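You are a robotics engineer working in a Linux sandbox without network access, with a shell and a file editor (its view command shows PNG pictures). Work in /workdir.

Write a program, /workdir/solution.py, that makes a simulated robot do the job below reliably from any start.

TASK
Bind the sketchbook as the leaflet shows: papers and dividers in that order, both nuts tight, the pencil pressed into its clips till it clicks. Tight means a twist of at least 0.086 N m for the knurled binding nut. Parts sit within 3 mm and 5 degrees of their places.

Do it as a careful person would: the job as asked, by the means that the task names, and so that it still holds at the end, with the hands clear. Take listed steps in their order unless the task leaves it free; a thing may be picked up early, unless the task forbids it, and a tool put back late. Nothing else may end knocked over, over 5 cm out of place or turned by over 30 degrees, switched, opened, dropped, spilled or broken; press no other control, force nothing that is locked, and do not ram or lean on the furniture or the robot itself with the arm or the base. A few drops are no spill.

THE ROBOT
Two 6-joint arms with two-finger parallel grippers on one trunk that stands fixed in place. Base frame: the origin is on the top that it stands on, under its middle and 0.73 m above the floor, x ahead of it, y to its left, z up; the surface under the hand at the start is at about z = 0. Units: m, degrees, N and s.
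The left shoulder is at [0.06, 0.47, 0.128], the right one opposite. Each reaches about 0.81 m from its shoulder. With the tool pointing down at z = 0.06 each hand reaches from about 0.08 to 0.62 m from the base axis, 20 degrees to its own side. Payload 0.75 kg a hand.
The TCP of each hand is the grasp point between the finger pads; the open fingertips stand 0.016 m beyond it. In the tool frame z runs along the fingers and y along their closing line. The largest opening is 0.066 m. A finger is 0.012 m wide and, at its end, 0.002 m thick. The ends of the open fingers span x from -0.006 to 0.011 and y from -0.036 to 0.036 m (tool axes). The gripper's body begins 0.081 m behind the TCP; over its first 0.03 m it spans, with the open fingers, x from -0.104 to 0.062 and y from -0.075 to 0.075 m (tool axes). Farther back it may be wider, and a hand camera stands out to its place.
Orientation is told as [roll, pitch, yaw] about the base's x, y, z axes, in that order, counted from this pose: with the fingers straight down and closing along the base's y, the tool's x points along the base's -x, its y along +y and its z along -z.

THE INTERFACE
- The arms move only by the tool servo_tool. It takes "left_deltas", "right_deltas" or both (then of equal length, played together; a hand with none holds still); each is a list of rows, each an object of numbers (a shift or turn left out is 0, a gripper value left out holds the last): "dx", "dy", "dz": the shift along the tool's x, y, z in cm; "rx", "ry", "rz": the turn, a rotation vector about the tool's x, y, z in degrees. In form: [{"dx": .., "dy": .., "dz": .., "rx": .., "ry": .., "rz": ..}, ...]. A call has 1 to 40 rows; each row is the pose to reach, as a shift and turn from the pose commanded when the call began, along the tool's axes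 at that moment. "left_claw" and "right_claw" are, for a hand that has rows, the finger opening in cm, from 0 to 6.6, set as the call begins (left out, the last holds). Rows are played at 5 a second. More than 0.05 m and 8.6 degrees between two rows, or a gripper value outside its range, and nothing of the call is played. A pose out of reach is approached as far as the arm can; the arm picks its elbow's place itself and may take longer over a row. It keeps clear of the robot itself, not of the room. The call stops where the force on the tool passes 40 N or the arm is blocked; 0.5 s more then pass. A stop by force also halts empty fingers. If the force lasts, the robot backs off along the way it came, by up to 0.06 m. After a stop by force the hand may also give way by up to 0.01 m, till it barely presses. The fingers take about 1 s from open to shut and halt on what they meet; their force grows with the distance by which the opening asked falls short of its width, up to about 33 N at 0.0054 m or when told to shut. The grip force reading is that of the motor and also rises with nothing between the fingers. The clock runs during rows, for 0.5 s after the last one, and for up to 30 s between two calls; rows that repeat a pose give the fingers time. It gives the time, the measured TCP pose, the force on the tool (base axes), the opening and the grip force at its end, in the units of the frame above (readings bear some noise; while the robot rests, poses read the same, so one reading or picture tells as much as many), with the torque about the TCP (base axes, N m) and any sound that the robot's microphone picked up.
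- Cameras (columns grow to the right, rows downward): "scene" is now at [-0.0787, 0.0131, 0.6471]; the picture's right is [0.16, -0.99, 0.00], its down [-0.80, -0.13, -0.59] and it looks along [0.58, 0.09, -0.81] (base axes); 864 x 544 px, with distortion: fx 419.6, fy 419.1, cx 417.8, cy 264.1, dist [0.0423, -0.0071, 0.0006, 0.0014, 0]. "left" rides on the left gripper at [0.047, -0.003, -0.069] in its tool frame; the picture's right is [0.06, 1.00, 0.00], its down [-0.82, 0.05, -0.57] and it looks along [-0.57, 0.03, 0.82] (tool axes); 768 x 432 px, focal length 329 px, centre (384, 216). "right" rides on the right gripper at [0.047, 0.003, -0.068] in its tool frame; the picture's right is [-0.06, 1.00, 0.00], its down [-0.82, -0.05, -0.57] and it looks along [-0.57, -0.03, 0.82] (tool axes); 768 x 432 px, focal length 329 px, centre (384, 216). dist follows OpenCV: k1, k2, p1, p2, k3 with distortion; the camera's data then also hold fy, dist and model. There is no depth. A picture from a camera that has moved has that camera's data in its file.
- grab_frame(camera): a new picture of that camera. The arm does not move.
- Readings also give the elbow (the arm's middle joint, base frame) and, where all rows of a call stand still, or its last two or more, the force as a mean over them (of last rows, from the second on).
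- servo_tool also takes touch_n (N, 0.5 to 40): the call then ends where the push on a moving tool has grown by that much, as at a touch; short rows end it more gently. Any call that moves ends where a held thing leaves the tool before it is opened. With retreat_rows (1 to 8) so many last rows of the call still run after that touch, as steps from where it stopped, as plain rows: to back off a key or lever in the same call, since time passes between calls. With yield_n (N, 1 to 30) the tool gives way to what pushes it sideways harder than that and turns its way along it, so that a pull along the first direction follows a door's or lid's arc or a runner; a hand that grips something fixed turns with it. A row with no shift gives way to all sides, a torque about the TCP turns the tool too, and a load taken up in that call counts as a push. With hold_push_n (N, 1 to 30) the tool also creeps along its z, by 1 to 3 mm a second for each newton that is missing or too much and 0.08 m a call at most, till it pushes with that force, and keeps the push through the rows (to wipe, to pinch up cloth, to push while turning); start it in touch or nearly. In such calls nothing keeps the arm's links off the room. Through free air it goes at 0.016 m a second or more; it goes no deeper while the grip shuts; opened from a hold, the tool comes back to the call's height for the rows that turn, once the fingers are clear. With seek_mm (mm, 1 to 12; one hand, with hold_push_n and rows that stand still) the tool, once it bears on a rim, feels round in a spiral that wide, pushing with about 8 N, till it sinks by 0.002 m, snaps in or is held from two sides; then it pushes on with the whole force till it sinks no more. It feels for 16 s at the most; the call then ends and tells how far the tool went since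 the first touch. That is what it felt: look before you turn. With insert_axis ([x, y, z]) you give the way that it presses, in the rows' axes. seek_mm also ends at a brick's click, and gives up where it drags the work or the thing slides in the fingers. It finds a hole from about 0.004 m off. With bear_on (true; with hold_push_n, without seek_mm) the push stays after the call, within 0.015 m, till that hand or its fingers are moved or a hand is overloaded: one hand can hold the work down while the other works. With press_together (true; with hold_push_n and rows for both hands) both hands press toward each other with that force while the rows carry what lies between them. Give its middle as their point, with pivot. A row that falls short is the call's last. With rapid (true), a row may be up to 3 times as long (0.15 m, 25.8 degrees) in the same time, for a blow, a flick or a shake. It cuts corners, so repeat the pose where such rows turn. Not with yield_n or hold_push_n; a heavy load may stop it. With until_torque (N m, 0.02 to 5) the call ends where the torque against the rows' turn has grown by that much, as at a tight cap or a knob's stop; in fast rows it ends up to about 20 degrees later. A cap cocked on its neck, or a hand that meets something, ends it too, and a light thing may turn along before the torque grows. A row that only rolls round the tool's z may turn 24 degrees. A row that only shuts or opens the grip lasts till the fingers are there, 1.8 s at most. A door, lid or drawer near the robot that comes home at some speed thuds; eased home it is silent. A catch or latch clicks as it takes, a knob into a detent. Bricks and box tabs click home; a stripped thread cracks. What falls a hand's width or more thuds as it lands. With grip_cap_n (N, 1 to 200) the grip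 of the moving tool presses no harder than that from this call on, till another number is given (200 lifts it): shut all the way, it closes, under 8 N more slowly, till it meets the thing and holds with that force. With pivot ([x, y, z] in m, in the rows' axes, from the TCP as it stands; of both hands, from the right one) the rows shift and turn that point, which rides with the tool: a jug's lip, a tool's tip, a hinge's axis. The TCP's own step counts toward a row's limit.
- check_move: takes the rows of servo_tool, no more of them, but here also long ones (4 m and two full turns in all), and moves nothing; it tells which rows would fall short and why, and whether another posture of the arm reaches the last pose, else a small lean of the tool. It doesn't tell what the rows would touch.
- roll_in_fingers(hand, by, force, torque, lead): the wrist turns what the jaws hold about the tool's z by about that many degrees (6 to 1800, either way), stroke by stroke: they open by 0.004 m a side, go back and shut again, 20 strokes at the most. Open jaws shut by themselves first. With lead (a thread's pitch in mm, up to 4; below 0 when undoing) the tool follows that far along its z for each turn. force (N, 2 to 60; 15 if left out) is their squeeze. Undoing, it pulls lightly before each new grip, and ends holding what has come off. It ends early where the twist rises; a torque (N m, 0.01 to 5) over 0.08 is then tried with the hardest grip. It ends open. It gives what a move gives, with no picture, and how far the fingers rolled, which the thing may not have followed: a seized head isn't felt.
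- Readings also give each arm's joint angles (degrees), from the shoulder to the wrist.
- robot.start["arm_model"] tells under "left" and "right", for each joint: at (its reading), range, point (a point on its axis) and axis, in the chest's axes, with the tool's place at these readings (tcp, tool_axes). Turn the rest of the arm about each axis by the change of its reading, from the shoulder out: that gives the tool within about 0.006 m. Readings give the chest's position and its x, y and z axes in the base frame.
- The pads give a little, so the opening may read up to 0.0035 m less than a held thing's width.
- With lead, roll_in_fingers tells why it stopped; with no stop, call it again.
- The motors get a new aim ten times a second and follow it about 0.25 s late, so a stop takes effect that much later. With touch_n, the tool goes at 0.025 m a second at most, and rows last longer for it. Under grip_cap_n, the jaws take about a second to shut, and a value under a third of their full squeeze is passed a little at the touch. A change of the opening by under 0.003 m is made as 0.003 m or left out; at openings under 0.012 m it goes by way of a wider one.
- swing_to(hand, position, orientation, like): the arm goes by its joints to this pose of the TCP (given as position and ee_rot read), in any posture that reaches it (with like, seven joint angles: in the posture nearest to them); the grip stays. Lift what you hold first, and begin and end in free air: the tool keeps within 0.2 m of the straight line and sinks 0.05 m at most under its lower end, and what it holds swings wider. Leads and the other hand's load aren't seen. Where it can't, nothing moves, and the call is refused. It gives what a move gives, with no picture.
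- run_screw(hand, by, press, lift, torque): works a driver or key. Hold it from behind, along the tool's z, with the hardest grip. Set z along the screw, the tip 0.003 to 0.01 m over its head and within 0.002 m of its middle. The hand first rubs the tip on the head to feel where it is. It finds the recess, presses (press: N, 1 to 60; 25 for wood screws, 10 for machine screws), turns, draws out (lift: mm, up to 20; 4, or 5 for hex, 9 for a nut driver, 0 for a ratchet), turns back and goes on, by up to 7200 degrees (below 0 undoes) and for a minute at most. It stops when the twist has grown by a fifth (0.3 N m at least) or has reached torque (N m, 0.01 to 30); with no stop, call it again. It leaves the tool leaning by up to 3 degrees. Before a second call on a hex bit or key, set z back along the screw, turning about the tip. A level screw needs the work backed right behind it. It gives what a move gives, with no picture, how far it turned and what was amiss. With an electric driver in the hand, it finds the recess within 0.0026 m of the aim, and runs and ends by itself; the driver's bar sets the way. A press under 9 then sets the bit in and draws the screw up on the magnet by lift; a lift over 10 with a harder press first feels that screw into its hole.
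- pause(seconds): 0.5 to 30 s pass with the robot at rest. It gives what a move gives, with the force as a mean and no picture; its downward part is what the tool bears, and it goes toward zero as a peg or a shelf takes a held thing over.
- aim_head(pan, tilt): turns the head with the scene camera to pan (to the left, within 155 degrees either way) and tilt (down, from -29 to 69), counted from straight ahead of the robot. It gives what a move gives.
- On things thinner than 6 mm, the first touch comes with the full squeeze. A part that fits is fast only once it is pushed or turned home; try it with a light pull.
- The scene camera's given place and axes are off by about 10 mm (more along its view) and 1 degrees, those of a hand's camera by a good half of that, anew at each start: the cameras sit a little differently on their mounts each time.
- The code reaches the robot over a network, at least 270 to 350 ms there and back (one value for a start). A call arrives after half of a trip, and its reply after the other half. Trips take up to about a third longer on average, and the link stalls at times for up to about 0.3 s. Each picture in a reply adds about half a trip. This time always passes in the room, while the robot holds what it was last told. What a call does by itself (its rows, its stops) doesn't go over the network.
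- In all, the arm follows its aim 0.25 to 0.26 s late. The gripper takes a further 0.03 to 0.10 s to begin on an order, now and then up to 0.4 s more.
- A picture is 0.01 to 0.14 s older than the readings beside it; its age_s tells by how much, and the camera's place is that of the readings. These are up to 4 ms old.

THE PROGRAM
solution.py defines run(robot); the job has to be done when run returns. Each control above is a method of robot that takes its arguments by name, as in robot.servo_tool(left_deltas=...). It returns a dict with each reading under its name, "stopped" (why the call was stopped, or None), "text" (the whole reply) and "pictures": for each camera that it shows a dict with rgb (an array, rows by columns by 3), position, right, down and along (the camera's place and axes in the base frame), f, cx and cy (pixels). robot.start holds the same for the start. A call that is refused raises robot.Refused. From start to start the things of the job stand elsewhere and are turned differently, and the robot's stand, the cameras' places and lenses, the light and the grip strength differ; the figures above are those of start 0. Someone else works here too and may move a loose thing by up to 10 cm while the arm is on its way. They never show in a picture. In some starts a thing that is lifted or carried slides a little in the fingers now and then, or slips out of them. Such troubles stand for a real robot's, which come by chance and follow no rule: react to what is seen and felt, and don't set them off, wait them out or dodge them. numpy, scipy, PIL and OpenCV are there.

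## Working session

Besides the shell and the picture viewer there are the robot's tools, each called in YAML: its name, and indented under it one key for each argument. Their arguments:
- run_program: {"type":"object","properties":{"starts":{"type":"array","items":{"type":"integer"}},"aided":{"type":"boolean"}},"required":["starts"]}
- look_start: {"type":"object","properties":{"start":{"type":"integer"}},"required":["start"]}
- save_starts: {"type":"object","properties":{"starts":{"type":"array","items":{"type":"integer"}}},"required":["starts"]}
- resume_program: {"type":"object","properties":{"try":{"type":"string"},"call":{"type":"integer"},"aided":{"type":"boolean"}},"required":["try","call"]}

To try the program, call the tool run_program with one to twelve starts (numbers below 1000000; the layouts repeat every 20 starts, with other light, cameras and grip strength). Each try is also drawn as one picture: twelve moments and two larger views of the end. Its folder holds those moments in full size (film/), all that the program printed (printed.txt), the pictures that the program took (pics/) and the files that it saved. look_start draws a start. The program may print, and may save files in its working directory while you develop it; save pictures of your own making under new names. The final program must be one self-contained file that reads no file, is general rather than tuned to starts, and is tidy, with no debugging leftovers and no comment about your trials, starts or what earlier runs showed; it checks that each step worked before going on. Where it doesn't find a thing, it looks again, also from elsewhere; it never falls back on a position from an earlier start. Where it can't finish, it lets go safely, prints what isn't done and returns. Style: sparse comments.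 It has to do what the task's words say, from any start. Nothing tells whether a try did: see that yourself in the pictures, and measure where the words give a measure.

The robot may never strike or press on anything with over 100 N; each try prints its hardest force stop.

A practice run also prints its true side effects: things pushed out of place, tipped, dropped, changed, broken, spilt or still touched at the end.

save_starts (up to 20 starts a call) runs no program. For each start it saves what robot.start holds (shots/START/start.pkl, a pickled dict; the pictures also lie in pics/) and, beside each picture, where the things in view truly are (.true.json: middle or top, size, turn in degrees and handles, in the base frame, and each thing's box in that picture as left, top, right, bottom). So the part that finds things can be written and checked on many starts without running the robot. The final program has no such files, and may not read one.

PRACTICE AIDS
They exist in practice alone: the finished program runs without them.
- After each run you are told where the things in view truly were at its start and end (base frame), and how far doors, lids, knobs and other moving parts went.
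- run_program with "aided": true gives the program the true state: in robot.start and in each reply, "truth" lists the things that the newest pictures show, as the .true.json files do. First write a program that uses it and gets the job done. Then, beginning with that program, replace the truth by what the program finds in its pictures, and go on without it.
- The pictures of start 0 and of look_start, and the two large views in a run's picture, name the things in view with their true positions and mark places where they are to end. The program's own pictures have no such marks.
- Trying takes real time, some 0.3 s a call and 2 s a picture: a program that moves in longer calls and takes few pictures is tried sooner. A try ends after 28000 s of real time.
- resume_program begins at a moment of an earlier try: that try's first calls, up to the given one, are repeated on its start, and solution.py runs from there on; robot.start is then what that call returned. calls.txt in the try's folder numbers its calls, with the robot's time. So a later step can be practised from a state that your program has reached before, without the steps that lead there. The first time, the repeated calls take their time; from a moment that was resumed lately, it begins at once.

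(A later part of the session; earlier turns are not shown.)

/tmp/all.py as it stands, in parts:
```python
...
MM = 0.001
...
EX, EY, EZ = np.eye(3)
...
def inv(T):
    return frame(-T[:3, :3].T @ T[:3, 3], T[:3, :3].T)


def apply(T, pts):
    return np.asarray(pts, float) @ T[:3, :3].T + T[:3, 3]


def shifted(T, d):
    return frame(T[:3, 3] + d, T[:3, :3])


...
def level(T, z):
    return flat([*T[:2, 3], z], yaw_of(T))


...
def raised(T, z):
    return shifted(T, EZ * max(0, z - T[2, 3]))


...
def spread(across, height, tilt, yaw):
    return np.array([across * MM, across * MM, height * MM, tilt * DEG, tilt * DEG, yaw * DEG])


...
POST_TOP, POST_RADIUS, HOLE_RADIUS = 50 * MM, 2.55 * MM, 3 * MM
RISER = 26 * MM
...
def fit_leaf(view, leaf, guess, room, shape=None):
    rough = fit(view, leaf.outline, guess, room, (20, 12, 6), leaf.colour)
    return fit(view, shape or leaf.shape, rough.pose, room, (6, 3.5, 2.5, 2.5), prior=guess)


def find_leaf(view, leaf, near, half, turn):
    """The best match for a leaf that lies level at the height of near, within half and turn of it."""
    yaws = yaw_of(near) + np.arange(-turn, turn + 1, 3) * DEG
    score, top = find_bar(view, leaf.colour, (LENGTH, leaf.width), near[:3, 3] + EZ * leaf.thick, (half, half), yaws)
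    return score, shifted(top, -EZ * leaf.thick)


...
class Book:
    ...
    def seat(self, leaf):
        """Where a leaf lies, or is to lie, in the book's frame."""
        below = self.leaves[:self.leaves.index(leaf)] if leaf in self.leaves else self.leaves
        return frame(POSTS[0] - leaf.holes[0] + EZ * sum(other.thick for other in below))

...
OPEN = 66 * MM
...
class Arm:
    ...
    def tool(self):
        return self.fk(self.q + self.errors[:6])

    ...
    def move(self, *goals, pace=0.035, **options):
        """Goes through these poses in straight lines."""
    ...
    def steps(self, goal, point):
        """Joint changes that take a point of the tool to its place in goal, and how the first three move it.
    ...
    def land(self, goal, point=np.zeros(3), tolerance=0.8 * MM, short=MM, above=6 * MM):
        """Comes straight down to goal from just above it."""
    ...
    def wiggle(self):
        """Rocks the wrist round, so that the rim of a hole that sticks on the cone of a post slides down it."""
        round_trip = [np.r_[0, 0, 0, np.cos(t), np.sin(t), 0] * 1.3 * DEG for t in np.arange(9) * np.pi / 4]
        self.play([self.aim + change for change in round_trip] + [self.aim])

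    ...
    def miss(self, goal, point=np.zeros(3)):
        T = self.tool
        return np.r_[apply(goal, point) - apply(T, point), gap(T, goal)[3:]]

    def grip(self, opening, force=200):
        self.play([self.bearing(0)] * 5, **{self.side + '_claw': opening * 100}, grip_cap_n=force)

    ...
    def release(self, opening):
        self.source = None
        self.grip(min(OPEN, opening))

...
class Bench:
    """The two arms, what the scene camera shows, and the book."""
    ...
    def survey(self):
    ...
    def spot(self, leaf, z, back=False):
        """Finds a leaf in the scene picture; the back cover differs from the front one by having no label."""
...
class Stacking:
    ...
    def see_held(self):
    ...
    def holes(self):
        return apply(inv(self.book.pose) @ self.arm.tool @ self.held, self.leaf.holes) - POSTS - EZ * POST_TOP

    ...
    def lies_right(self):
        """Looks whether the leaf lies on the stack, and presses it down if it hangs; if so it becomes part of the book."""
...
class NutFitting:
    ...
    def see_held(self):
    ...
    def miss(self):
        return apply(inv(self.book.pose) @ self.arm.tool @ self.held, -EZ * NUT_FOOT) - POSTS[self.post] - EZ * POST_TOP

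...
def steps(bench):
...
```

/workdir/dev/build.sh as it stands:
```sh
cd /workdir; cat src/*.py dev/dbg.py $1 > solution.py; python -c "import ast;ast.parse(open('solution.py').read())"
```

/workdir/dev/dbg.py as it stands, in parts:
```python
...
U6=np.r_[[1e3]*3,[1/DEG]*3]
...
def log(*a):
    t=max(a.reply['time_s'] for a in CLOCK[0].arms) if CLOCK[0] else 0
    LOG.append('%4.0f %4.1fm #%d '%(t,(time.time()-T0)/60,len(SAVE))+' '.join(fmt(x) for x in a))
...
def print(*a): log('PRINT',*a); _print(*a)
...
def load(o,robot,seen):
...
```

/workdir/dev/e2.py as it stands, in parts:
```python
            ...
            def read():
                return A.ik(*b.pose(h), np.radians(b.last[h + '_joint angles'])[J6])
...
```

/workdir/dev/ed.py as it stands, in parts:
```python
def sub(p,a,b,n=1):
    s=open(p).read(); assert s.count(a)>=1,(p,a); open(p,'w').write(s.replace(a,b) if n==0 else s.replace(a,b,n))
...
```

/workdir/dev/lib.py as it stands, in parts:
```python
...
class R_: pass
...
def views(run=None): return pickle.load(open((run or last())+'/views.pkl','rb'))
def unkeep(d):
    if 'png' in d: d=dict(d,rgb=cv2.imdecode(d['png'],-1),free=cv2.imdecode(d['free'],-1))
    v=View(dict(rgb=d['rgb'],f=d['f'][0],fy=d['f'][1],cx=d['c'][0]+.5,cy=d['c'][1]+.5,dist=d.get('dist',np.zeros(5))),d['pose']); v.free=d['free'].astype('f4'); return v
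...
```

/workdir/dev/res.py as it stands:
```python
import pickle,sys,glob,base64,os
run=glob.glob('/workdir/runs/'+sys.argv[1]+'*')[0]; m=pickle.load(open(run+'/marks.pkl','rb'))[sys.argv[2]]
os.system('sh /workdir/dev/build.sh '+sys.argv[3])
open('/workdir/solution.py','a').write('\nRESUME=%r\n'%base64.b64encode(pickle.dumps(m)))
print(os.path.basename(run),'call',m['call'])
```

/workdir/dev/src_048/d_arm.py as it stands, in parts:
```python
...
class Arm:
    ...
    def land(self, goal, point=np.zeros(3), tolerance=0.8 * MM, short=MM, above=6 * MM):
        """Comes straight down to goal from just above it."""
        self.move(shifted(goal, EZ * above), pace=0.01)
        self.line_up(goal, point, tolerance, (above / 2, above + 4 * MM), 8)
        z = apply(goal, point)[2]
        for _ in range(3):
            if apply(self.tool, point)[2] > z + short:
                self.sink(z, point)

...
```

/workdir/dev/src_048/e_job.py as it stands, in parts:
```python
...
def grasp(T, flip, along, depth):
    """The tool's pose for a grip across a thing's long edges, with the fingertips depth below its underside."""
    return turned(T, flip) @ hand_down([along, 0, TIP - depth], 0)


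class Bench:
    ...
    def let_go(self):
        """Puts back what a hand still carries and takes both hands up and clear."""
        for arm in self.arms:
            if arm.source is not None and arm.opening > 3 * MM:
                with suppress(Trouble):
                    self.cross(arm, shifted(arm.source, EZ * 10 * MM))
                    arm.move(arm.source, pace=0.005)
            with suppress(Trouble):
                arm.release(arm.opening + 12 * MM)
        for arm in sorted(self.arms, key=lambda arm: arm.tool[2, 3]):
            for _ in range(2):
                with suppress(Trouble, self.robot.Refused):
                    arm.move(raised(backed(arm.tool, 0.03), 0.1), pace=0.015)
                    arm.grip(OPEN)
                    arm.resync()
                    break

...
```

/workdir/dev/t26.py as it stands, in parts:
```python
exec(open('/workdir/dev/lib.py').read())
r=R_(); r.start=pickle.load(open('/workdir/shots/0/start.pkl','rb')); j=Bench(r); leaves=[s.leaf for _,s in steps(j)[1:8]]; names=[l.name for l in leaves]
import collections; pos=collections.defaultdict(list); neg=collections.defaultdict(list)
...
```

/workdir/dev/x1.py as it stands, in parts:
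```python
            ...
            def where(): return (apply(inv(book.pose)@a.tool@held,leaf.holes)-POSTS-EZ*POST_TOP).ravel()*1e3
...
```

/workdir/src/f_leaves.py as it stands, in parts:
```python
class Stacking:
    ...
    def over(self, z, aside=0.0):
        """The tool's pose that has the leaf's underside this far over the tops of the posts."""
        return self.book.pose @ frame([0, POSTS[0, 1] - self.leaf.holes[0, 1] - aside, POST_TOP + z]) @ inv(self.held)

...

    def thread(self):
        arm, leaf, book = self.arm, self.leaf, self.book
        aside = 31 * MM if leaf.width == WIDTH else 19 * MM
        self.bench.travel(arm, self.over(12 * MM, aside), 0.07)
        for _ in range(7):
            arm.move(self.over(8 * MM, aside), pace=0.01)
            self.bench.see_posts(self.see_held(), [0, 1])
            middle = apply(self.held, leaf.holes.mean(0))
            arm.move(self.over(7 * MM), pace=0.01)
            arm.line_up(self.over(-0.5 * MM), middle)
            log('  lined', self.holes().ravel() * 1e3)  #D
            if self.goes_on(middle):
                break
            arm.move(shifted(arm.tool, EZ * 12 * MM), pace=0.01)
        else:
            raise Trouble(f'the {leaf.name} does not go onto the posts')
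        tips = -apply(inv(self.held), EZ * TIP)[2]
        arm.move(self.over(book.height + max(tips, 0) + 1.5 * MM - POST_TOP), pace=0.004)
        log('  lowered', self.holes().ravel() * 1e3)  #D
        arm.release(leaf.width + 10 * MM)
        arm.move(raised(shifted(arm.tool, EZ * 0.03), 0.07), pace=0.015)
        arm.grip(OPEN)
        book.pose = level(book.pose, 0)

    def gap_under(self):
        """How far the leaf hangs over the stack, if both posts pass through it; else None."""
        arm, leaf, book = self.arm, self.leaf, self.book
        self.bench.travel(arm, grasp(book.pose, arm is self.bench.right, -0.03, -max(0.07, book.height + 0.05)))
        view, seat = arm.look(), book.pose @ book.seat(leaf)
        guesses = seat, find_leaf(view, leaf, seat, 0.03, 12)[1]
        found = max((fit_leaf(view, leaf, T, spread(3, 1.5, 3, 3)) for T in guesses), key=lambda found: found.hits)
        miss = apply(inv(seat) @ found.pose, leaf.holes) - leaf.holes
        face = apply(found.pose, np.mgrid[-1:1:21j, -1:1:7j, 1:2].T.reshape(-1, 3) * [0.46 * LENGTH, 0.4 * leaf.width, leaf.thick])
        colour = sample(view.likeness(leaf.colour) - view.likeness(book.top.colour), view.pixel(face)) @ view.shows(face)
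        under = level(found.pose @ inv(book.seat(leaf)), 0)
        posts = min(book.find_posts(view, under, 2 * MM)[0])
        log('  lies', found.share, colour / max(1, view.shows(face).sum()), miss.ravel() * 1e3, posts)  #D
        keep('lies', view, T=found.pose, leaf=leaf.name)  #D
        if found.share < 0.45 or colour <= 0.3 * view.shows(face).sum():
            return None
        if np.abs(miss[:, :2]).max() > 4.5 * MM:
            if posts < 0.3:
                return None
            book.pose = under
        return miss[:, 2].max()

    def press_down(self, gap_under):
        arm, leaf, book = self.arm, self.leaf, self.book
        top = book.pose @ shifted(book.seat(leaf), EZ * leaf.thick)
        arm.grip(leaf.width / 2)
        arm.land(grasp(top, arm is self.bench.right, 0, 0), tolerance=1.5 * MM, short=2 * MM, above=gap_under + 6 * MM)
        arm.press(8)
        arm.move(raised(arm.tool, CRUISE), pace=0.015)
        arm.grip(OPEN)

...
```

View /workdir/v/a.png

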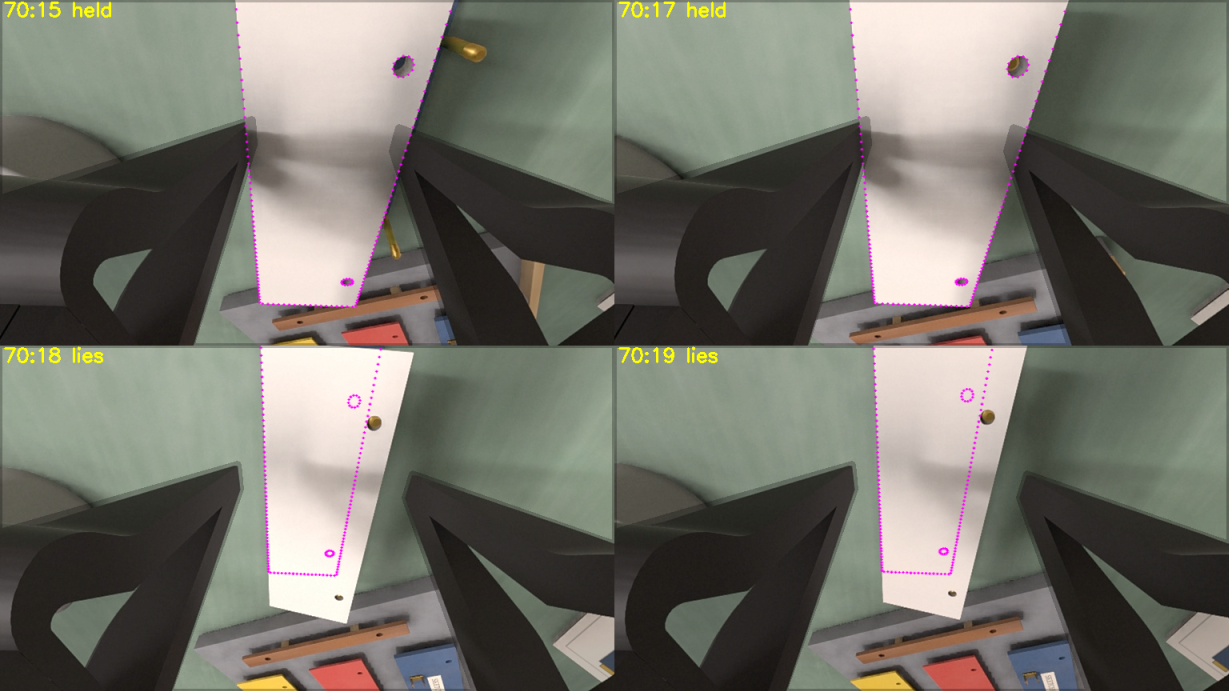

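```bash
cd /workdir; grep -A3 -E "lowered \[(4|6)\." runs/04[348]*/log.txt | cut -c1-190; cat > dev/t27.py <<'EOF'
exec(open('/workdir/dev/lib.py').read())
r=R_(); r.start=pickle.load(open('/workdir/shots/0/start.pkl','rb')); j=Bench(r); leaves=[s.leaf for _,s in steps(j)[1:8]]; names=[l.name for l in leaves]
from multiprocessing import Pool
def one(f):
    out=[]
    for i,d in enumerate(pickle.load(open(f,'rb'))):
        if d['tag']!='lies': continue
        k=names.index(d['leaf']); leaf=leaves[k]; view=unkeep(d); z0=4*MM+sum(l.thick for l in leaves[:k]); seat=level(d['T'],z0)
        guesses=[seat]+[find_leaf(view,leaf,level(seat,z),0.03,12)[1] for z in np.arange(z0,POST_TOP,7*MM)]
        fits=[fit_leaf(view,leaf,T,spread(3,1.5,3,3)) for T in guesses]
        found=max(fits,key=lambda f:f.hits); old=max(fits[:2],key=lambda f:f.hits)
        out.append((round(old.share,2),round(found.share,2),round((apply(found.pose,leaf.holes)[:,2].max()-z0)*1e3,1),d['leaf'],f.split('/')[-2],i))
    return out
with Pool(4) as p: R=sum(p.map(one,sorted(glob.glob('/workdir/runs/04[348]*/views.pkl'))),[])
print(len(R)); [print(x) for x in sorted(R)[:10]]; print(); [print(x) for x in sorted(R,key=lambda x:-x[2])[:16]]
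EOF
time python dev/t27.py
```

```text
runs/043_start44/log.txt: 334  4.5m #42   lowered [4.49 0.25 -10.5 4.43 -0.39 -7.01]
runs/043_start44/log.txt- 342  4.6m #42   lies 0.96 [0.89 0.76] [-2.14 -0.01 1.10 -2.14 -0.11 1.04] 0.72
runs/043_start44/log.txt- 342  4.6m #43 MARK stacking the black block call 172
runs/043_start44/log.txt- 342  4.7m #43 spot front cover 0.82 [367.5 -217.5 30.0] -76.00
--
runs/043_start48/log.txt: 257  3.2m #30   lowered [4.37 0.89 -27.8 4.33 0.67 -25.1]
runs/043_start48/log.txt- 265  3.3m #30   lies 0.57 [0.99 0.99] [3.79 -3.09 3.11 3.71 -3.31 -1.11] 0.28
runs/043_start48/log.txt- 265  3.3m #31 MARK stacking the brown block call 126
runs/043_start48/log.txt- 265  3.3m #31 spot yellow divider 0.81 [252.5 -377.5 28.0] -68.00
--
runs/044_start69/log.txt: 541  8.8m #59   lowered [6.77 -0.37 -9.68 6.71 -0.74 -5.94]
runs/044_start69/log.txt- 549  8.9m #59   lies 0.79 [0.84 0.41] [-0.08 -0.11 11.3 -0.24 0.16 5.38] 0.51
runs/044_start69/log.txt- 566  9.6m #60   lies 0.96 [0.89 0.50] [-1.18 -0.61 1.40 -1.18 -0.00 0.95] 0.63
runs/044_start69/log.txt- 566  9.6m #61 MARK stacking the black block call 293
--
runs/048_start65/log.txt: 276  3.7m #30   lowered [4.01 1.29 -26.3 3.99 0.83 -24.5]
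runs/048_start65/log.txt- 283  3.8m #30   lies 0.44 0.96 [1.10 -3.35 -2.51 0.87 -0.71 4.04] 0.16
runs/048_start65/log.txt- 283  3.8m #31 PRINT stacking the brown block: the brown block does not lie flat on the stack
runs/048_start65/log.txt- 298  3.9m #31   lies 0.44 0.99 [6.76 9.17 1.74 6.75 10.8 0.79] 0.17
--
runs/048_start70/log.txt: 149  1.7m #18   lowered [4.56 1.01 -32.3 4.52 0.57 -29.3]
runs/048_start70/log.txt- 156  1.8m #18   lies 0.45 0.97 [-0.04 -2.68 2.18 -0.11 -2.97 -1.68] 0.00
runs/048_start70/log.txt- 156  1.8m #19 PRINT stacking the white block: the white block does not lie flat on the stack
runs/048_start70/log.txt- 170  2.0m #19   lies 0.44 0.99 [0.23 -2.68 1.32 0.23 -2.64 0.34] 0.01
261
(0.21, 0.24, np.float64(35.5), 'white block', '044_start69', 21)
(0.45, 1.0, np.float64(28.5), 'brown block', '048_start65', 30)
(0.45, 1.0, np.float64(39.3), 'white block', '048_start70', 19)
(0.47, 1.0, np.float64(28.3), 'brown block', '048_start65', 31)
(0.49, 1.0, np.float64(39.5), 'white block', '048_start70', 18)
(0.57, 0.57, np.float64(-0.4), 'black block', '044_start58', 43)
(0.6, 0.98, np.float64(28.7), 'brown block', '043_start48', 30)
(0.66, 0.66, np.float64(0.8), 'white block', '044_start56', 15)
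(0.68, 0.68, np.float64(1.0), 'black block', '044_start54', 44)
(0.68, 0.68, np.float64(1.1), 'white block', '048_start73', 15)

(0.49, 1.0, np.float64(39.5), 'white block', '048_start70', 18)
(0.45, 1.0, np.float64(39.3), 'white block', '048_start70', 19)
(0.21, 0.24, np.float64(35.5), 'white block', '044_start69', 21)
(0.6, 0.98, np.float64(28.7), 'brown block', '043_start48', 30)
(0.45, 1.0, np.float64(28.5), 'brown block', '048_start65', 30)
(0.47, 1.0, np.float64(28.3), 'brown block', '048_start65', 31)
(0.69, 0.69, np.float64(13.2), 'black block', '044_start54', 43)
(0.72, 0.72, np.float64(13.1), 'black block', '044_start54', 42)
(0.79, 0.79, np.float64(11.4), 'black block', '044_start69', 59)
(0.97, 0.97, np.float64(10.3), 'front cover', '048_start62', 50)
(0.96, 0.96, np.float64(10.2), 'front cover', '044_start56', 66)
(0.86, 0.86, np.float64(2.8), 'black block', '044_start55', 44)
(0.96, 0.96, np.float64(2.3), 'white block', '044_start53', 18)
(0.97, 0.97, np.float64(2.2), 'brown block', '043_start49', 32)
(0.97, 0.97, np.float64(2.2), 'yellow divider', '044_start33', 38)
(0.94, 0.94, np.float64(2.2), 'spine strip', '044_start79', 61)
real	0m42.745s
user	1m22.616s
sys	0m0.928s
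```

```bash
cd /workdir; cat > /tmp/e.py <<'EOF'
exec(open('dev/ed.py').read())
f='src/f_leaves.py'
sub(f,"""    def thread(self):
""","""    def slide_down(self, goal):
        \"\"\"Lowers the hand in stages. Where the leaf catches on the posts it is rocked free; if that fails, it stays.\"\"\"
        arm = self.arm
        way = max(0, arm.tool[2, 3] - goal[2, 3])
        for height in np.linspace(way, 0, 2 + int(way / (8 * MM)))[1:]:
            stage = shifted(goal, EZ * height)
            arm.move(stage, pace=0.004)
            for _ in range(2):
                if arm.miss(stage)[2] < -3.5 * MM:
                    log('  CAUGHT', height * 1e3, arm.miss(stage) * U6, arm.reply[arm.side + '_force'])  #D
                    arm.wiggle()
            log('   stage', height * 1e3, arm.miss(stage)[:3] * 1e3)  #D
            if arm.miss(stage)[2] < -6 * MM:
                return

    def thread(self):
""")
sub(f,"arm.move(self.over(book.height + max(tips, 0) + 1.5 * MM - POST_TOP), pace=0.004)","self.slide_down(self.over(book.height + max(tips, 0) + 1.5 * MM - POST_TOP))")
sub(f,"        guesses = seat, find_leaf(view, leaf, seat, 0.03, 12)[1]\n","        guesses = [seat] + [find_leaf(view, leaf, level(seat, z), 0.03, 12)[1] for z in np.arange(book.height, POST_TOP, 7 * MM)]\n")
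sub(f,"""        top = book.pose @ shifted(book.seat(leaf), EZ * leaf.thick)
        arm.grip(leaf.width / 2)
        arm.land(grasp(top, arm is self.bench.right, 0, 0), tolerance=1.5 * MM, short=2 * MM, above=gap_under + 6 * MM)
""","""        goal = grasp(book.pose @ shifted(book.seat(leaf), EZ * leaf.thick), arm is self.bench.right, 0, 0)
        arm.grip(leaf.width / 2)
        arm.land(shifted(goal, EZ * gap_under), tolerance=1.5 * MM, short=2 * MM)
        self.slide_down(goal)
""")
sub('src/e_job.py',"""            for arm in self.arms:
                label = label *""","""            label = label * np.where(places[..., 0] > self.leaflet + 10 * MM, 0.4, 1)
            for arm in self.arms:
                label = label *""")
EOF
python /tmp/e.py; sed -n '/def __init__/,/def other/p' src/e_job.py | head -40; awk 'NR>=60 && NR<=76' runs/048_start70/calls.txt | cut -c1-150; grep -n " 27[0-9]\.\| 28[0-4]\." runs/048_start65/times.txt
```

```text
    def __init__(self, robot):
        self.robot = robot
        self.arms = []
        self.arms += [Arm(robot, side, self.arms) for side in ('left', 'right')]
        self.left, self.right = self.arms
        self.book, self.place = Book(), BENCH
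        self.scene, self.scene_shift, self.leaflet = None, np.zeros(3), None

    def other(self, arm):
60 122.3 s servo_tool
61 124.6 s servo_tool
62 126.8 s servo_tool
63 128.6 s servo_tool
64 133.3 s servo_tool
65 134.9 s servo_tool
66 135.2 s grab_frame
67 138.0 s servo_tool
68 139.2 s servo_tool
69 140.4 s servo_tool
70 141.7 s servo_tool
71 143.9 s servo_tool
72 144.2 s grab_frame
73 148.6 s servo_tool
74 150.5 s servo_tool
75 152.7 s servo_tool
76 154.5 s servo_tool
134:134 servo_tool 270.7 3.3
136:136 servo_tool 275.5 10.4
137:137 servo_tool 277.4 2.7
138:138 servo_tool 279.6 1.1
139:139 servo_tool 281.6 0.9
140:140 servo_tool 283.4 0.9
```

```bash
cd /workdir; cat > dev/mk13.py <<'EOF'
import pickle,sys,numpy as np,os
run,mark,t,k=sys.argv[1],sys.argv[2],float(sys.argv[3]),int(sys.argv[4])
T=[x for x in pickle.load(open(f'runs/{run}/trace.pkl','rb')) if x['t']<=t+0.05]
V=pickle.load(open(f'runs/{run}/views.pkl','rb')); ih=int(sys.argv[5])
aims={s:[x for x in T if x['side']==s][-1]['aims'][-1].tolist() for s in ('left','right')}
posts=[d for d in V[:ih] if d['tag']=='posts'][-1]['T']
open('dev/x13.py','w').write(f'''
def resumed(bench):
    WALL[0]=10*60
    s=steps(bench)[{k}][1]; arm=s.arm=bench.left; leaf=s.leaf; book=bench.book
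    for a in bench.arms: a.aim=np.array({aims}[a.side])
    book.pose=level(np.array({posts.tolist()}),0); s.held=inv(arm.tool)@np.array({V[ih]['T'].tolist()})
    if {sys.argv[6]}:
        s.see_held(); log('holes',s.holes().ravel()*1e3)
        s.slide_down(s.over(book.height+1.5*MM-POST_TOP)); log('lowered',s.holes().ravel()*1e3); s.see_held(); log('holes',s.holes().ravel()*1e3)
        arm.release(leaf.width + 10 * MM); arm.move(raised(shifted(arm.tool, EZ * 0.03), 0.07), pace=0.015); arm.grip(OPEN)
    log('right?',s.lies_right())
    bench.survey(); bench.spot(leaf,RISER)
''')
os.system(f'python dev/res.py {run} "{mark}" dev/x13.py')
EOF
python dev/mk13.py 048_start70 "laying out the back cover" 144.2 1 17 1
```

```text
048_start70 call 49
```

resume_program:
  try: "048_start70"
  call: 72

```text
start 70: the program ran to its end; ended at 174 s after 17 calls; force stops 0; side effects: none; picture: runs/049_start70/film.png
truly, at the start (base frame, m): back cover middle [0.283, 0.085, 0.025], turned -55.0 degrees; white paper block middle [0.301, 0.351, 0.03], turned -93.0 degrees; red divider card middle [0.277, -0.212, 0.027], turned -63.0 degrees; brown paper block middle [0.388, 0.346, 0.03], turned -93.0 degrees; yellow divider card middle [0.2, -0.251, 0.027], turned -63.0 degrees; black paper block middle [0.214, 0.356, 0.03], turned -93.0 degrees; front cover middle [0.355, -0.173, 0.033], turned -63.0 degrees; walnut spine strip middle [0.222, -0.101, 0.028], turned 27.0 degrees; knurled binding nut middle [0.102, 0.231, 0.007], turned -128.0 degrees; knurled binding nut middle [0.248, 0.196, 0.01], turned 87.0 degrees; orange pocket pencil middle [0.355, 0.222, 0.029], turned -3.0 degrees; cover parts board middle [0.27, -0.183, 0.016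], turned -63.0 degrees; leaflet middle [0.568, 0.092, 0.133], turned -90.0 degrees; paper parts board middle [0.305, 0.32, 0.016], turned -93.0 degrees
truly, at the end (base frame, m): back cover middle [0.201, 0.055, 0.025], turned -89.0 degrees; white paper block middle [0.202, 0.055, 0.008], turned -89.0 degrees; red divider card middle [0.277, -0.212, 0.027], turned -63.0 degrees; brown paper block middle [0.388, 0.346, 0.03], turned -93.0 degrees; yellow divider card middle [0.2, -0.251, 0.027], turned -63.0 degrees; black paper block middle [0.214, 0.356, 0.03], turned -93.0 degrees; front cover middle [0.355, -0.173, 0.033], turned -63.0 degrees; walnut spine strip middle [0.222, -0.101, 0.028], turned 27.0 degrees; knurled binding nut middle [0.102, 0.231, 0.007], turned -128.0 degrees; knurled binding nut middle [0.248, 0.196, 0.01], turned 87.0 degrees; orange pocket pencil middle [0.355, 0.222, 0.029], turned -3.0 degrees; paper parts board middle [0.305, 0.32, 0.016], turned -93.0 degrees; cover parts board middle [0.27, -0.183, 0.016], turned -63.0 degrees
```

```bash
cd /workdir; cat runs/049_start70/log.txt | cut -c1-200; python dev/mk13.py 048_start70 "laying out the back cover" 154.5 1 17 0
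```

```text
 144  0.0m #0   held 1.00 [-0.19 0.30 -0.21 0.01 -0.00 -0.00]
 144  0.0m #1 holes [-0.52 0.51 -2.51 -0.53 1.04 -3.67]
 147  0.0m #1    stage 34.72 [-0.20 -0.35 0.80]
 149  0.1m #1    stage 27.77 [-0.42 -0.37 2.09]
 151  0.1m #1    stage 20.83 [-0.46 -0.44 1.57]
 153  0.1m #1    stage 13.89 [0.22 -1.29 1.06]
 155  0.2m #1    stage 6.94 [-0.00 -0.87 1.65]
 156  0.2m #1    stage 0.00 [-0.14 -0.54 -1.16]
 156  0.2m #1 lowered [-0.51 0.18 -43.4 -0.51 0.07 -43.3]
 156  0.2m #1   held 0.94 [0.07 0.02 0.01 -0.07 0.04 -0.04]
 156  0.2m #2 holes [-0.60 0.17 -43.3 -0.60 0.14 -43.3]
 165  0.3m #2   lies 0.94 0.97 [-2.39 -2.21 1.62 -2.40 -0.71 1.09] 0.71
 165  0.3m #3 right? True
 172  0.4m #3 leaflet 472.00
 172  0.4m #4 spot white block 0.80 [195.0 55.0 34.0] -88.00
wall Tue Dec 29 20:47:28 2026 Tue Dec 29 20:47:54 2026
048_start70 call 49
```

resume_program:
  try: "048_start70"
  call: 76

```text
start 70: the program ran to its end; ended at 198 s after 22 calls; force stops 0; side effects: none; picture: runs/050_start70/film.png
truly, at the start (base frame, m): back cover middle [0.283, 0.085, 0.025], turned -55.0 degrees; white paper block middle [0.301, 0.351, 0.03], turned -93.0 degrees; red divider card middle [0.277, -0.212, 0.027], turned -63.0 degrees; brown paper block middle [0.388, 0.346, 0.03], turned -93.0 degrees; yellow divider card middle [0.2, -0.251, 0.027], turned -63.0 degrees; black paper block middle [0.214, 0.356, 0.03], turned -93.0 degrees; front cover middle [0.355, -0.173, 0.033], turned -63.0 degrees; walnut spine strip middle [0.222, -0.101, 0.028], turned 27.0 degrees; knurled binding nut middle [0.102, 0.231, 0.007], turned -128.0 degrees; knurled binding nut middle [0.248, 0.196, 0.01], turned 87.0 degrees; orange pocket pencil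 middle [0.355, 0.222, 0.029], turned -3.0 degrees; cover parts board middle [0.27, -0.183, 0.016], turned -63.0 degrees; leaflet middle [0.568, 0.092, 0.133], turned -90.0 degrees; paper parts board middle [0.305, 0.32, 0.016], turned -93.0 degrees
truly, at the end (base frame, m): back cover middle [0.207, 0.05, 0.025], turned -90.0 degrees; white paper block middle [0.207, 0.05, 0.008], turned -90.0 degrees; red divider card middle [0.277, -0.212, 0.027], turned -63.0 degrees; brown paper block middle [0.388, 0.346, 0.03], turned -93.0 degrees; yellow divider card middle [0.2, -0.251, 0.027], turned -63.0 degrees; black paper block middle [0.214, 0.356, 0.03], turned -93.0 degrees; front cover middle [0.355, -0.173, 0.033], turned -63.0 degrees; walnut spine strip middle [0.222, -0.101, 0.028], turned 27.0 degrees; knurled binding nut middle [0.102, 0.231, 0.007], turned -128.0 degrees; knurled binding nut middle [0.248, 0.196, 0.01], turned 87.0 degrees; orange pocket pencil middle [0.355, 0.222, 0.029], turned -3.0 degrees; paper parts board middle [0.305, 0.32, 0.016], turned -93.0 degrees; cover parts board middle [0.27, -0.183, 0.016], turned -63.0 degrees
```

```bash
cd /workdir; cat runs/050_start70/log.txt | cut -c1-200; sh dev/build.sh
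```

```text
 156  0.0m #0   lies 1.00 0.98 [1.37 2.14 39.3 1.37 2.38 39.1] 0.06
 167  0.1m #1   CAUGHT 31.28 [-0.82 -0.04 -6.59 0.21 0.17 0.02] [1.50 -3.50 20.7]
 170  0.2m #1   CAUGHT 31.28 [-1.94 3.26 -6.78 1.42 0.26 -0.45] [1.10 0.50 12.0]
 173  0.2m #1    stage 31.28 [2.07 1.30 1.40]
 175  0.2m #1    stage 23.46 [0.38 0.12 0.13]
 177  0.2m #1    stage 15.64 [-0.34 -0.42 1.13]
 179  0.3m #1    stage 7.82 [0.19 -0.50 0.31]
 181  0.3m #1    stage 0.00 [0.16 -0.06 -0.67]
 189  0.4m #1   lies 0.95 0.92 [2.88 3.15 1.83 2.88 2.83 1.27] 0.65
 189  0.4m #2 right? True
 196  0.5m #2 leaflet 472.00
 196  0.5m #3 spot white block 0.78 [200.0 47.5 34.0] -88.00
wall Tue Dec 29 20:48:18 2026 Tue Dec 29 20:48:47 2026
```

```bash
cd /workdir; sed -i 's/            for _ in range(2):\n                if arm.miss(stage)/X/' src/f_leaves.py; python - <<'EOF'
exec(open('/workdir/dev/ed.py').read())
import os; os.chdir('/workdir')
sub('src/f_leaves.py',"""            for _ in range(2):
                if arm.miss(stage)""","""            for _ in range(3):
                if arm.miss(stage)""")
EOF
sed -n '/MARK stacking the spine/,/MARK fitting the right/p' runs/048_start61/log.txt | cut -c1-170; cat src/c_small.py
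```

```text
 477  7.0m #56 MARK stacking the spine strip call 254
 507  7.5m #60 sightings 0.85[234.3 230.0 26.5] 0.84[237.1 232.5 8.50] 0.66[235.7 229.1 28.9] 0.54[421.6 180.6 8.50] 0.49[426.9 178.3 10.9] 0.49[420.2 181.8 26.5] 0.43[45
 516  7.6m #60   inspect 0.70 [234.3 230.0 26.5] 0.00 0.00
 523  7.7m #61   inspect 0.66 [234.3 230.0 26.5] 0.00 0.00
 523  7.7m #62   relief [0.00 0.00]
 523  7.7m #62   grip [-60.0 0.00] 0.00 0.00
 530  7.8m #62   take 0.66 0.84 [0.54 0.18 0.15 0.00 -0.01 -2.07]
 545  7.9m #63   at [0.32 0.27 0.79 0.20 -0.23 -0.20]
 547  7.9m #63   seized nut 19.40 32.70
 554  8.1m #63   nut held 0.93 [-0.08 0.12 9.81] 1.49 0.01
 554  8.1m #64   posts [0.90 0.62] 0.93 [0.18 2.81 1.28 -0.08 -0.02 -0.12]
 566  8.4m #65   sunk [-0.40 -0.28 -1.98]
 568  8.8m #65   wiggled [0.97 -0.23 -2.57]
 572  9.0m #65   nut held 0.96 [-0.20 0.22 9.83] 1.49 0.01
 572  9.0m #66   posts [0.97 0.68] 0.89 [-0.43 1.57 0.64 -0.01 0.15 0.46]
 582  9.3m #67   sunk [-0.36 0.17 -1.34]
 585  9.7m #67   wiggled [1.34 1.04 -1.41]
 588  9.8m #67   nut held 0.91 [-0.24 0.16 9.84] 1.25 0.01
 588  9.8m #68   posts [0.91 0.65] 0.92 [1.03 -1.22 1.04 -0.09 -0.18 -0.19]
 597 10.1m #69   sunk [-0.06 0.32 -2.03]
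 600 10.4m #69   wiggled [1.84 1.41 -1.92]
 603 10.6m #69   nut held 0.89 [-0.32 0.13 9.85] 1.76 0.01
 603 10.6m #70   posts [0.91 0.64] 0.93 [1.72 -3.02 1.09 -0.13 -0.15 -0.32]
 615 10.8m #71   sunk [-0.39 -1.42 -2.12]
 618 11.2m #71   wiggled [1.17 -2.38 -5.29]
 625 11.4m #71   nut on 0.68 0.82 [247.1 114.8 57.9]
 625 11.4m #72 PRINT fitting the left nut: the nut does not sit on its post
 641 11.5m #73 book 0.72 0.86 [-1.72 1.70 1.65 -0.03 -0.37 0.80] [0.40 -0.23 -0.38 1.44 0.57 -0.72]
 643 11.5m #73   nut on 0.69 0.83 [247.2 114.5 57.1]
 643 11.5m #74 MARK fitting the left nut call 339
 667 12.0m #78 sightings 0.53[421.5 180.7 8.50] 0.49[419.9 181.8 26.5] 0.47[426.2 177.6 10.9] 0.44[425.5 180.1 10.9] 0.41[458.7 207.3 10.3] 0.40[462.6 196.6 10.3] 0.38[33
 676 12.1m #78   inspect 0.29 [421.5 180.7 8.50] 0.00 0.00
 683 12.1m #79   inspect 0.38 [422.2 180.7 8.50] 0.00 0.00
 695 12.3m #80   inspect 0.38 [422.2 180.7 8.50] 0.00 0.00
 712 12.5m #81   inspect 0.45 [422.2 180.7 8.50] 0.00 0.00
 712 12.5m #82   relief [0.04 0.05 0.05 0.00]
 712 12.5m #82   grip [-90.0 0.00] 0.04 0.00
 726 12.6m #82   take 0.27 0.40 [-0.55 -0.60 -0.01 0.01 0.01 -0.85]
 742 12.7m #83   at [-0.19 0.66 0.35 -0.10 0.24 0.14]
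 744 12.8m #83   seized nut 19.40 33.10
 752 12.9m #83   nut held 0.46 [0.51 0.21 10.1] 21.07 0.13
 752 12.9m #84 PRINT fitting the right nut: the nut is upside down
 776 13.2m #85 book 0.73 0.81 [0.25 -0.48 1.58 0.41 -0.60 0.05] [0.40 -0.23 -0.38 1.44 0.57 -0.72]
 800 13.6m #89 sightings 0.54[421.2 180.6 8.50] 0.52[418.9 181.8 26.5] 0.47[425.6 177.9 10.9] 0.42[447.8 198.4 28.3] 0.42[457.7 207.3 10.3] 0.41[416.6 181.2 28.9] 0.40[46
 810 13.7m #89   inspect 0.34 [420.7 186.6 26.5] 0.00 0.00
 816 13.8m #90   inspect 0.35 [421.2 180.6 8.50] 0.00 0.00
 828 13.9m #91   inspect 0.36 [421.2 180.6 8.50] 0.00 0.00
 845 14.1m #92   inspect 0.43 [421.2 180.6 8.50] 0.00 0.00
 845 14.1m #93   relief [0.04 0.09 0.06 0.00]
 845 14.1m #93   grip [-90.0 0.00] 0.04 0.00
 859 14.3m #93   take 0.22 0.32 [-1.12 4.05 0.01 -0.00 -0.00 -0.83]
 880 14.5m #94   at [1.48 1.55 -0.25 -0.19 -0.26 0.13]
 881 14.5m #94   seized nut 19.10 33.00
 890 14.7m #94   nut held 0.52 [0.81 -0.47 10.7] 3.10 0.25
 890 14.7m #95 PRINT fitting the right nut: the nut is upside down
 914 14.9m #96 book 0.72 0.87 [-0.45 0.60 2.04 0.40 -0.82 -0.11] [0.40 -0.23 -0.38 1.44 0.57 -0.72]
 938 15.3m #100 sightings 0.54[418.9 178.3 8.50] 0.50[418.6 178.7 8.50] 0.41[458.9 207.5 10.3] 0.41[449.0 198.1 28.3] 0.40[411.8 178.5 26.5] 0.38[432.2 199.4 28.3] 0.38[4
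 948 15.4m #100   inspect 0.35 [427.6 187.7 10.3] 90.00 90.00
 954 15.5m #101   inspect 0.34 [418.7 178.1 8.50] 0.00 0.00
 966 15.6m #102   inspect 0.36 [420.0 182.4 10.9] 51.50 -90.00
 983 15.8m #103   inspect 0.43 [419.3 182.4 10.9] 51.50 -90.00
 983 15.8m #104   grip [-90.0 25.0] 0.96 0.00
 997 16.0m #104   take 0.53 0.75 [-1.54 0.03 -0.38 0.15 0.01 1.22]
1006 16.1m #105   at [-1.33 1.10 -0.26 0.11 -0.10 -0.23]
1008 16.1m #105   seized nut 19.40 32.60
1026 16.4m #105   turned 25.00 -26.50 51.50 [0.72 2.55 -0.20 0.24 -0.19 -0.19]
1042 16.7m #107   inspect 0.81 [118.9 196.7 8.50] 0.00 0.00
1049 16.8m #108   inspect 0.80 [118.9 196.7 8.50] 0.00 0.00
1049 16.8m #109   relief [0.00 0.00]
1049 16.8m #109   grip [-75.0 0.00] 0.00 0.00
1056 16.9m #109   take 0.73 0.74 [0.64 -1.03 -0.09 0.03 0.03 -2.34]
1065 17.0m #110   at [0.03 -0.29 0.57 -0.29 -0.11 0.12]
1067 17.0m #110   seized nut 19.40 33.50
1075 17.2m #110   nut held 0.91 [-0.18 0.00 10.1] 0.42 0.01
1075 17.2m #111   posts [0.00 0.99] 0.96 [0.01 -2.30 -0.03 0.23 -0.10 0.07]
1085 17.4m #112   sunk [-0.56 -0.27 -5.26]
1092 17.6m #112   nut on 0.64 0.82 [244.3 5.22 57.9]
1092 17.6m #113 PRINT fitting the right nut: the nut does not sit on its post
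1108 17.8m #114 book 0.73 0.74 [0.10 1.80 1.30 0.32 -0.73 -0.19] [0.40 -0.23 -0.38 1.44 0.57 -0.72]
1112 17.8m #114   nut on 0.71 0.87 [244.2 2.15 52.3]
1112 17.8m #115 MARK fitting the right nut call 511


# The nut's frame is in the middle of its knurled head, with z up and the collar below.
NUT_RADIUS, NUT_HALF, COLLAR_RADIUS, NUT_FOOT, BORE = np.array([10.3, 4.5, 6.7, 8.5, 2.88]) * MM
BOARD = 18 * MM
TIPPED = 51.5 * DEG
NUT_FACE = np.vstack([ring(EZ * NUT_HALF, 9.9 * MM, 36), ring(EZ * NUT_HALF, BORE, 24)])
NUT_EDGES = np.vstack([NUT_FACE, ring(-EZ * NUT_HALF, NUT_RADIUS, 24), ring(-EZ * NUT_FOOT, COLLAR_RADIUS, 24),
                       ring(-EZ * NUT_FOOT, BORE, 18)]
                      + [line(p[:3] - EZ * NUT_HALF, p[:3] + EZ * NUT_HALF, p[6:], 2.9 * MM) for p in ring(0, NUT_RADIUS, 16)])


def nut_edges(eye):
    """The nut's rims and ribs that it doesn't hide itself."""
    rays = NUT_EDGES[:, None, :3] + unit(eye - NUT_EDGES[:, :3])[:, None] * np.array([0.7, 1.5, 3, 6, 10])[:, None] * MM
    radius, z = np.linalg.norm(rays[..., :2], axis=2), rays[..., 2]
    solid = (z < NUT_HALF) & (z > -NUT_FOOT) & (radius < np.where(z > -NUT_HALF, NUT_RADIUS, COLLAR_RADIUS))
    return NUT_EDGES[~solid.any(1)]


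def fit_nut(view, guesses, room):
    return max((fit(view, lambda eye: NUT_FACE, T, room, (8, 4, 2.5, 2)) for T in guesses), key=lambda found: found.hits)


def relief(view, pose):
    """How far the face of a nut that seems to be upright is from plain; the collar of one upside down shows in it."""
    rings = np.array([ring(EZ * NUT_HALF, r * MM, 28)[:, :3] for r in (5, 5.7, 6.4, 7.1, 7.8)])
    light = sample(view.tone[..., 2], view.pixel(apply(pose, rings)))
    return float(np.sqrt(np.mean(np.diff(light, 2, axis=0) ** 2)))


def right_way_up(views, nut):
    """Decides, for a nut that lies on one of its faces, which one that is."""
    floor = nut[2, 3] - (NUT_FOOT if nut[2, 2] > 0 else NUT_HALF)
    upright = frame([*nut[:2, 3], floor + NUT_FOOT])
    reliefs = [relief(view, fit_nut(view, [upright], spread(2, 0.7, 0.5, 0.01)).pose) for view in views]
    log('  relief', reliefs)  #D
    return upright if min(reliefs) < 0.025 else frame([*nut[:2, 3], floor + NUT_HALF], rot(EY * np.pi))


def nut_rests(step):
    """The ways a nut can rest, as turns and heights over its floor: upright, upside down, tipped, on its side."""
    yield np.eye(3), NUT_FOOT
    yield rot(EY * np.pi), NUT_HALF
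    for tilt in (TIPPED, 90 * DEG):
        for azimuth in np.arange(0, 360, step) * DEG:
            yield rot(EZ * azimuth) @ rot(EY * tilt), NUT_RADIUS * np.sin(tilt) + NUT_HALF * np.cos(tilt)


def nut_scores(view, pose, shifts):
    """How well the picture's edges run as those of a nut at this pose, for each shift of it."""
    rows = nut_edges(apply(inv(pose), view.eye))
    at, uv = view.pixel(apply(pose, rows[:, :3])), view.pixel(pose[:3, 3])
    along = view.pixel(apply(pose, rows[:, :3] + MM * rows[:, 3:6])) - at
    weight, angle = np.linalg.norm(along, axis=1), 2 * np.arctan2(along[:, 1], along[:, 0])
    places = view.pixel(pose[:3, 3] + shifts) - uv
    size, reach = (int(min(np.abs(d).max(), 150)) + 2 for d in (at - uv, places))
    x, y = np.clip(np.round(at - uv + size).astype(int), 0, 2 * size).T
    patch = sample(view.grain()[..., :2], uv + np.mgrid[-size - reach:size + reach + 1, -size - reach:size + reach + 1].T)
    axis = view.pixel(apply(pose, EZ * MM)) - uv
    lengthwise = np.cos(angle - 2 * np.arctan2(axis[1], axis[0])) > 0
    scores = []
    for part in (weight * lengthwise, weight * ~lengthwise):
        template = np.zeros((2 * size + 1, 2 * size + 1, 2), np.float32)
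        np.add.at(template, (y, x), -np.c_[np.cos(angle), np.sin(angle)] * (part / max(part.sum(), 1))[:, None])
        scores.append(sample(cv2.matchTemplate(patch, template, cv2.TM_CCORR), places + reach))
    return 0.75 * np.min(scores, 0) + 0.25 * np.max(scores, 0)


def match_nut(views, near, half, step=15, floors=(0, BOARD)):
    """The best match for a nut that the first view shows near this point."""
    shifts = np.mgrid[-20:21, -20:21, 0:1].T[0] * half / 20
    best = (-1.0, None)
    for floor in floors:
        for R, height in nut_rests(step):
            pose = frame(views[0].ground(views[0].pixel(near), floor + height), R)
            scores = [nut_scores(view, pose, shifts) for view in views]
            scores = np.mean(scores[:1] + [cv2.dilate(score, np.ones((5, 5))) for score in scores[1:]], 0)
            k = np.unravel_index(np.argmax(scores), scores.shape)
            if scores[k] > best[0]:
                best = (float(scores[k]), shifted(pose, shifts[k]))
    return best


def find_nuts(view, allowed, count=12):
    """Matches for nuts where edges of all directions come together, the best first."""
    scale = view.focal[0] / norm(view.ground(view.centre - [0, 120], BOARD) - view.eye)
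    grain = cv2.GaussianBlur(view.grain(), (0, 0), 0.7 * NUT_RADIUS * scale)
    grey = cv2.GaussianBlur(step(0.22 - np.hypot(*view.tone[..., :2].transpose(2, 0, 1)), 0.04), (0, 0), 0.5 * NUT_RADIUS * scale)
    busy = (grain[..., 2] - 0.7 * np.linalg.norm(grain[..., :2], axis=2)) * grey * view.free
    peaks = np.argwhere((busy == cv2.dilate(busy, np.ones((11, 11)))) & (busy > 0.06))
    places = [view.ground(uv, BOARD) for uv in peaks[np.argsort(-busy[tuple(peaks.T)])][:, ::-1]]
    white = view.likeness('white')
    places = [p for p in places if allowed(p) and sample(white, view.pixel(ring(p, 17 * MM, 16)[:, :3])).mean() < 0.5]
    return [match_nut([view], p, 10 * MM, 24) for p in places[:count]]


def lowest(pose, pts):
    return apply(pose, pts)[:, 2].min()


def blocked(views, pts):
    """Which points no picture shows in front of the bare table or, if they lie higher than it, of a board."""
    seen, free = np.zeros(len(pts), bool), np.zeros(len(pts), bool)
    for view in views:
        shown, uv = view.shows(pts), view.pixel(pts)
        a, b, _ = sample(view.tone, uv).T
        seen |= shown
        free |= shown & np.where(pts[:, 2] > BOARD, a - b < 0.15, sample(view.likeness('table'), uv) > 0.3)
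    return seen & ~free


# The pencil's frame is in its middle, with x toward the tip.
PENCIL_HALF, PENCIL_RADIUS, PENCIL_CONE = 60 * MM, 4 * MM, 15 * MM
PENCIL_BOX = box(2 * PENCIL_HALF, 2 * PENCIL_RADIUS, -PENCIL_RADIUS, PENCIL_RADIUS)
CLIPPED = np.array([0, -15, 42]) * MM


def pencil_outline(eye):
    blunt, neck = -EX * PENCIL_HALF, EX * (PENCIL_HALF - PENCIL_CONE)
    rows = [rod(blunt, neck, PENCIL_RADIUS, eye)]
    for end, out in ((blunt, -EX), (neck, EX)):
        side = unit(np.cross(EX, eye - end))
        bulge = -np.sign((eye - end) @ out) * unit(np.cross(side, EX)) * PENCIL_RADIUS * 0.9
        rows.append(line(end + bulge - 2 * MM * side, end + bulge + 2 * MM * side, out, 0.6 * MM))
    return np.vstack(rows)


def pencil_cone(eye):
    neck = EX * (PENCIL_HALF - PENCIL_CONE)
    side = unit(np.cross(EX, eye - neck))
    return np.vstack([line(neck + s * PENCIL_RADIUS * side, EX * PENCIL_HALF, s * side, MM)[2:-2] for s in (1, -1)])


def fit_pencil(view, guess, room):
    rough = fit(view, pencil_outline, guess, room, (14, 9, 5), 'orange')
    return fit(view, pencil_outline, rough.pose, room, (3.5, 2.5), prior=guess)


def find_barrel(view, middle, half, yaws, res=MM):
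    return find_bar(view, 'orange', (2 * PENCIL_HALF - PENCIL_CONE, 2 * PENCIL_RADIUS), middle, half, yaws, res)


def locate_pencil(view, near, half, room):
    """How clearly the sharpened end of a pencil near this pose shows, and the pencil's fit."""
    barrel = find_barrel(view, near[:3, 3], (half, half), yaw_of(near) + np.arange(-10, 10.5) * DEG)[1]
    found = fit_pencil(view, barrel @ frame(EX * PENCIL_CONE / 2), room)
    ways = found.pose, turned(found.pose) @ frame(EX * PENCIL_CONE)
    shifts = np.mgrid[-4:5, -2:3, 0:1].reshape(3, -1).T[:, None] * 0.5 * MM
    cones = [alignment(view, pencil_cone(apply(inv(T), view.eye)), T, shifts).max() for T in ways]
    found.pose = ways[np.argmax(cones)]
    return max(cones), found
```

```bash
cd /workdir; python dev/show2.py 048 4 0.42 61:71z,73z,112z,114z,78z,79z,80z,81z,82z,83z,100z,103z; cat dev/show2.py | head -40; grep -h "nut on" runs/04[348]*/log.txt | wc -l; grep -h -B1 -A1 "does not sit\|upside down" runs/04[348]*/log.txt | grep -v "^--" | cut -c1-140 | head -60
```

```text
exec(open('/workdir/dev/lib.py').read())
# usage: show2.py RUNPREFIX ncols scale start:idx ...
ims=[]; C={}
r=R_(); r.start=pickle.load(open('/workdir/shots/0/start.pkl','rb')); j=Bench(r); j.leaves=[s.leaf for _,s in steps(j)[1:8]]; L={l.name:l for l in j.leaves}
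for a in sys.argv[4:]:
    s,ks=a.split(':')
    if s not in C: C={s:views('/workdir/runs/%s_start%s'%(sys.argv[1],s))}
    for k in ks.split(','):
        zoom=k.endswith('z'); d=C[s][int(k.rstrip('z'))]; v=unkeep(d); items=[]
        if 'leaf' in d: items=[(L[d['leaf']].shape,d['T'])]
        elif 'n' in d:
            b=Book(); b.leaves+=j.leaves[:d['n']-1]; b.nuts=d.get('nuts',{}); items=[(b.shape,d['T'])]
        elif 'shape' in d: items=[(eval(d['shape']),T) for T in np.reshape(d['T'],(-1,4,4))]
        im=crop(v,items,d['T'][:3,3],3,(768,432)) if zoom else cv2.resize(draw(v,items),(768,432))
        cv2.putText(im,s+':'+k+' '+d['tag'],(4,20),0,0.8,(0,255,255),2); ims.append(im)
mont(ims,int(sys.argv[2]),sc=float(sys.argv[3]))
1165
 625 11.4m #71   nut on 0.68 0.82 [247.1 114.8 57.9]
 625 11.4m #72 PRINT fitting the left nut: the nut does not sit on its post
 641 11.5m #73 book 0.72 0.86 [-1.72 1.70 1.65 -0.03 -0.37 0.80] [0.40 -0.23 -0.38 1.44 0.57 -0.72]
 752 12.9m #83   nut held 0.46 [0.51 0.21 10.1] 21.07 0.13
 752 12.9m #84 PRINT fitting the right nut: the nut is upside down
 776 13.2m #85 book 0.73 0.81 [0.25 -0.48 1.58 0.41 -0.60 0.05] [0.40 -0.23 -0.38 1.44 0.57 -0.72]
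 890 14.7m #94   nut held 0.52 [0.81 -0.47 10.7] 3.10 0.25
 890 14.7m #95 PRINT fitting the right nut: the nut is upside down
 914 14.9m #96 book 0.72 0.87 [-0.45 0.60 2.04 0.40 -0.82 -0.11] [0.40 -0.23 -0.38 1.44 0.57 -0.72]
1092 17.6m #112   nut on 0.64 0.82 [244.3 5.22 57.9]
1092 17.6m #113 PRINT fitting the right nut: the nut does not sit on its post
1108 17.8m #114 book 0.73 0.74 [0.10 1.80 1.30 0.32 -0.73 -0.19] [0.40 -0.23 -0.38 1.44 0.57 -0.72]
```

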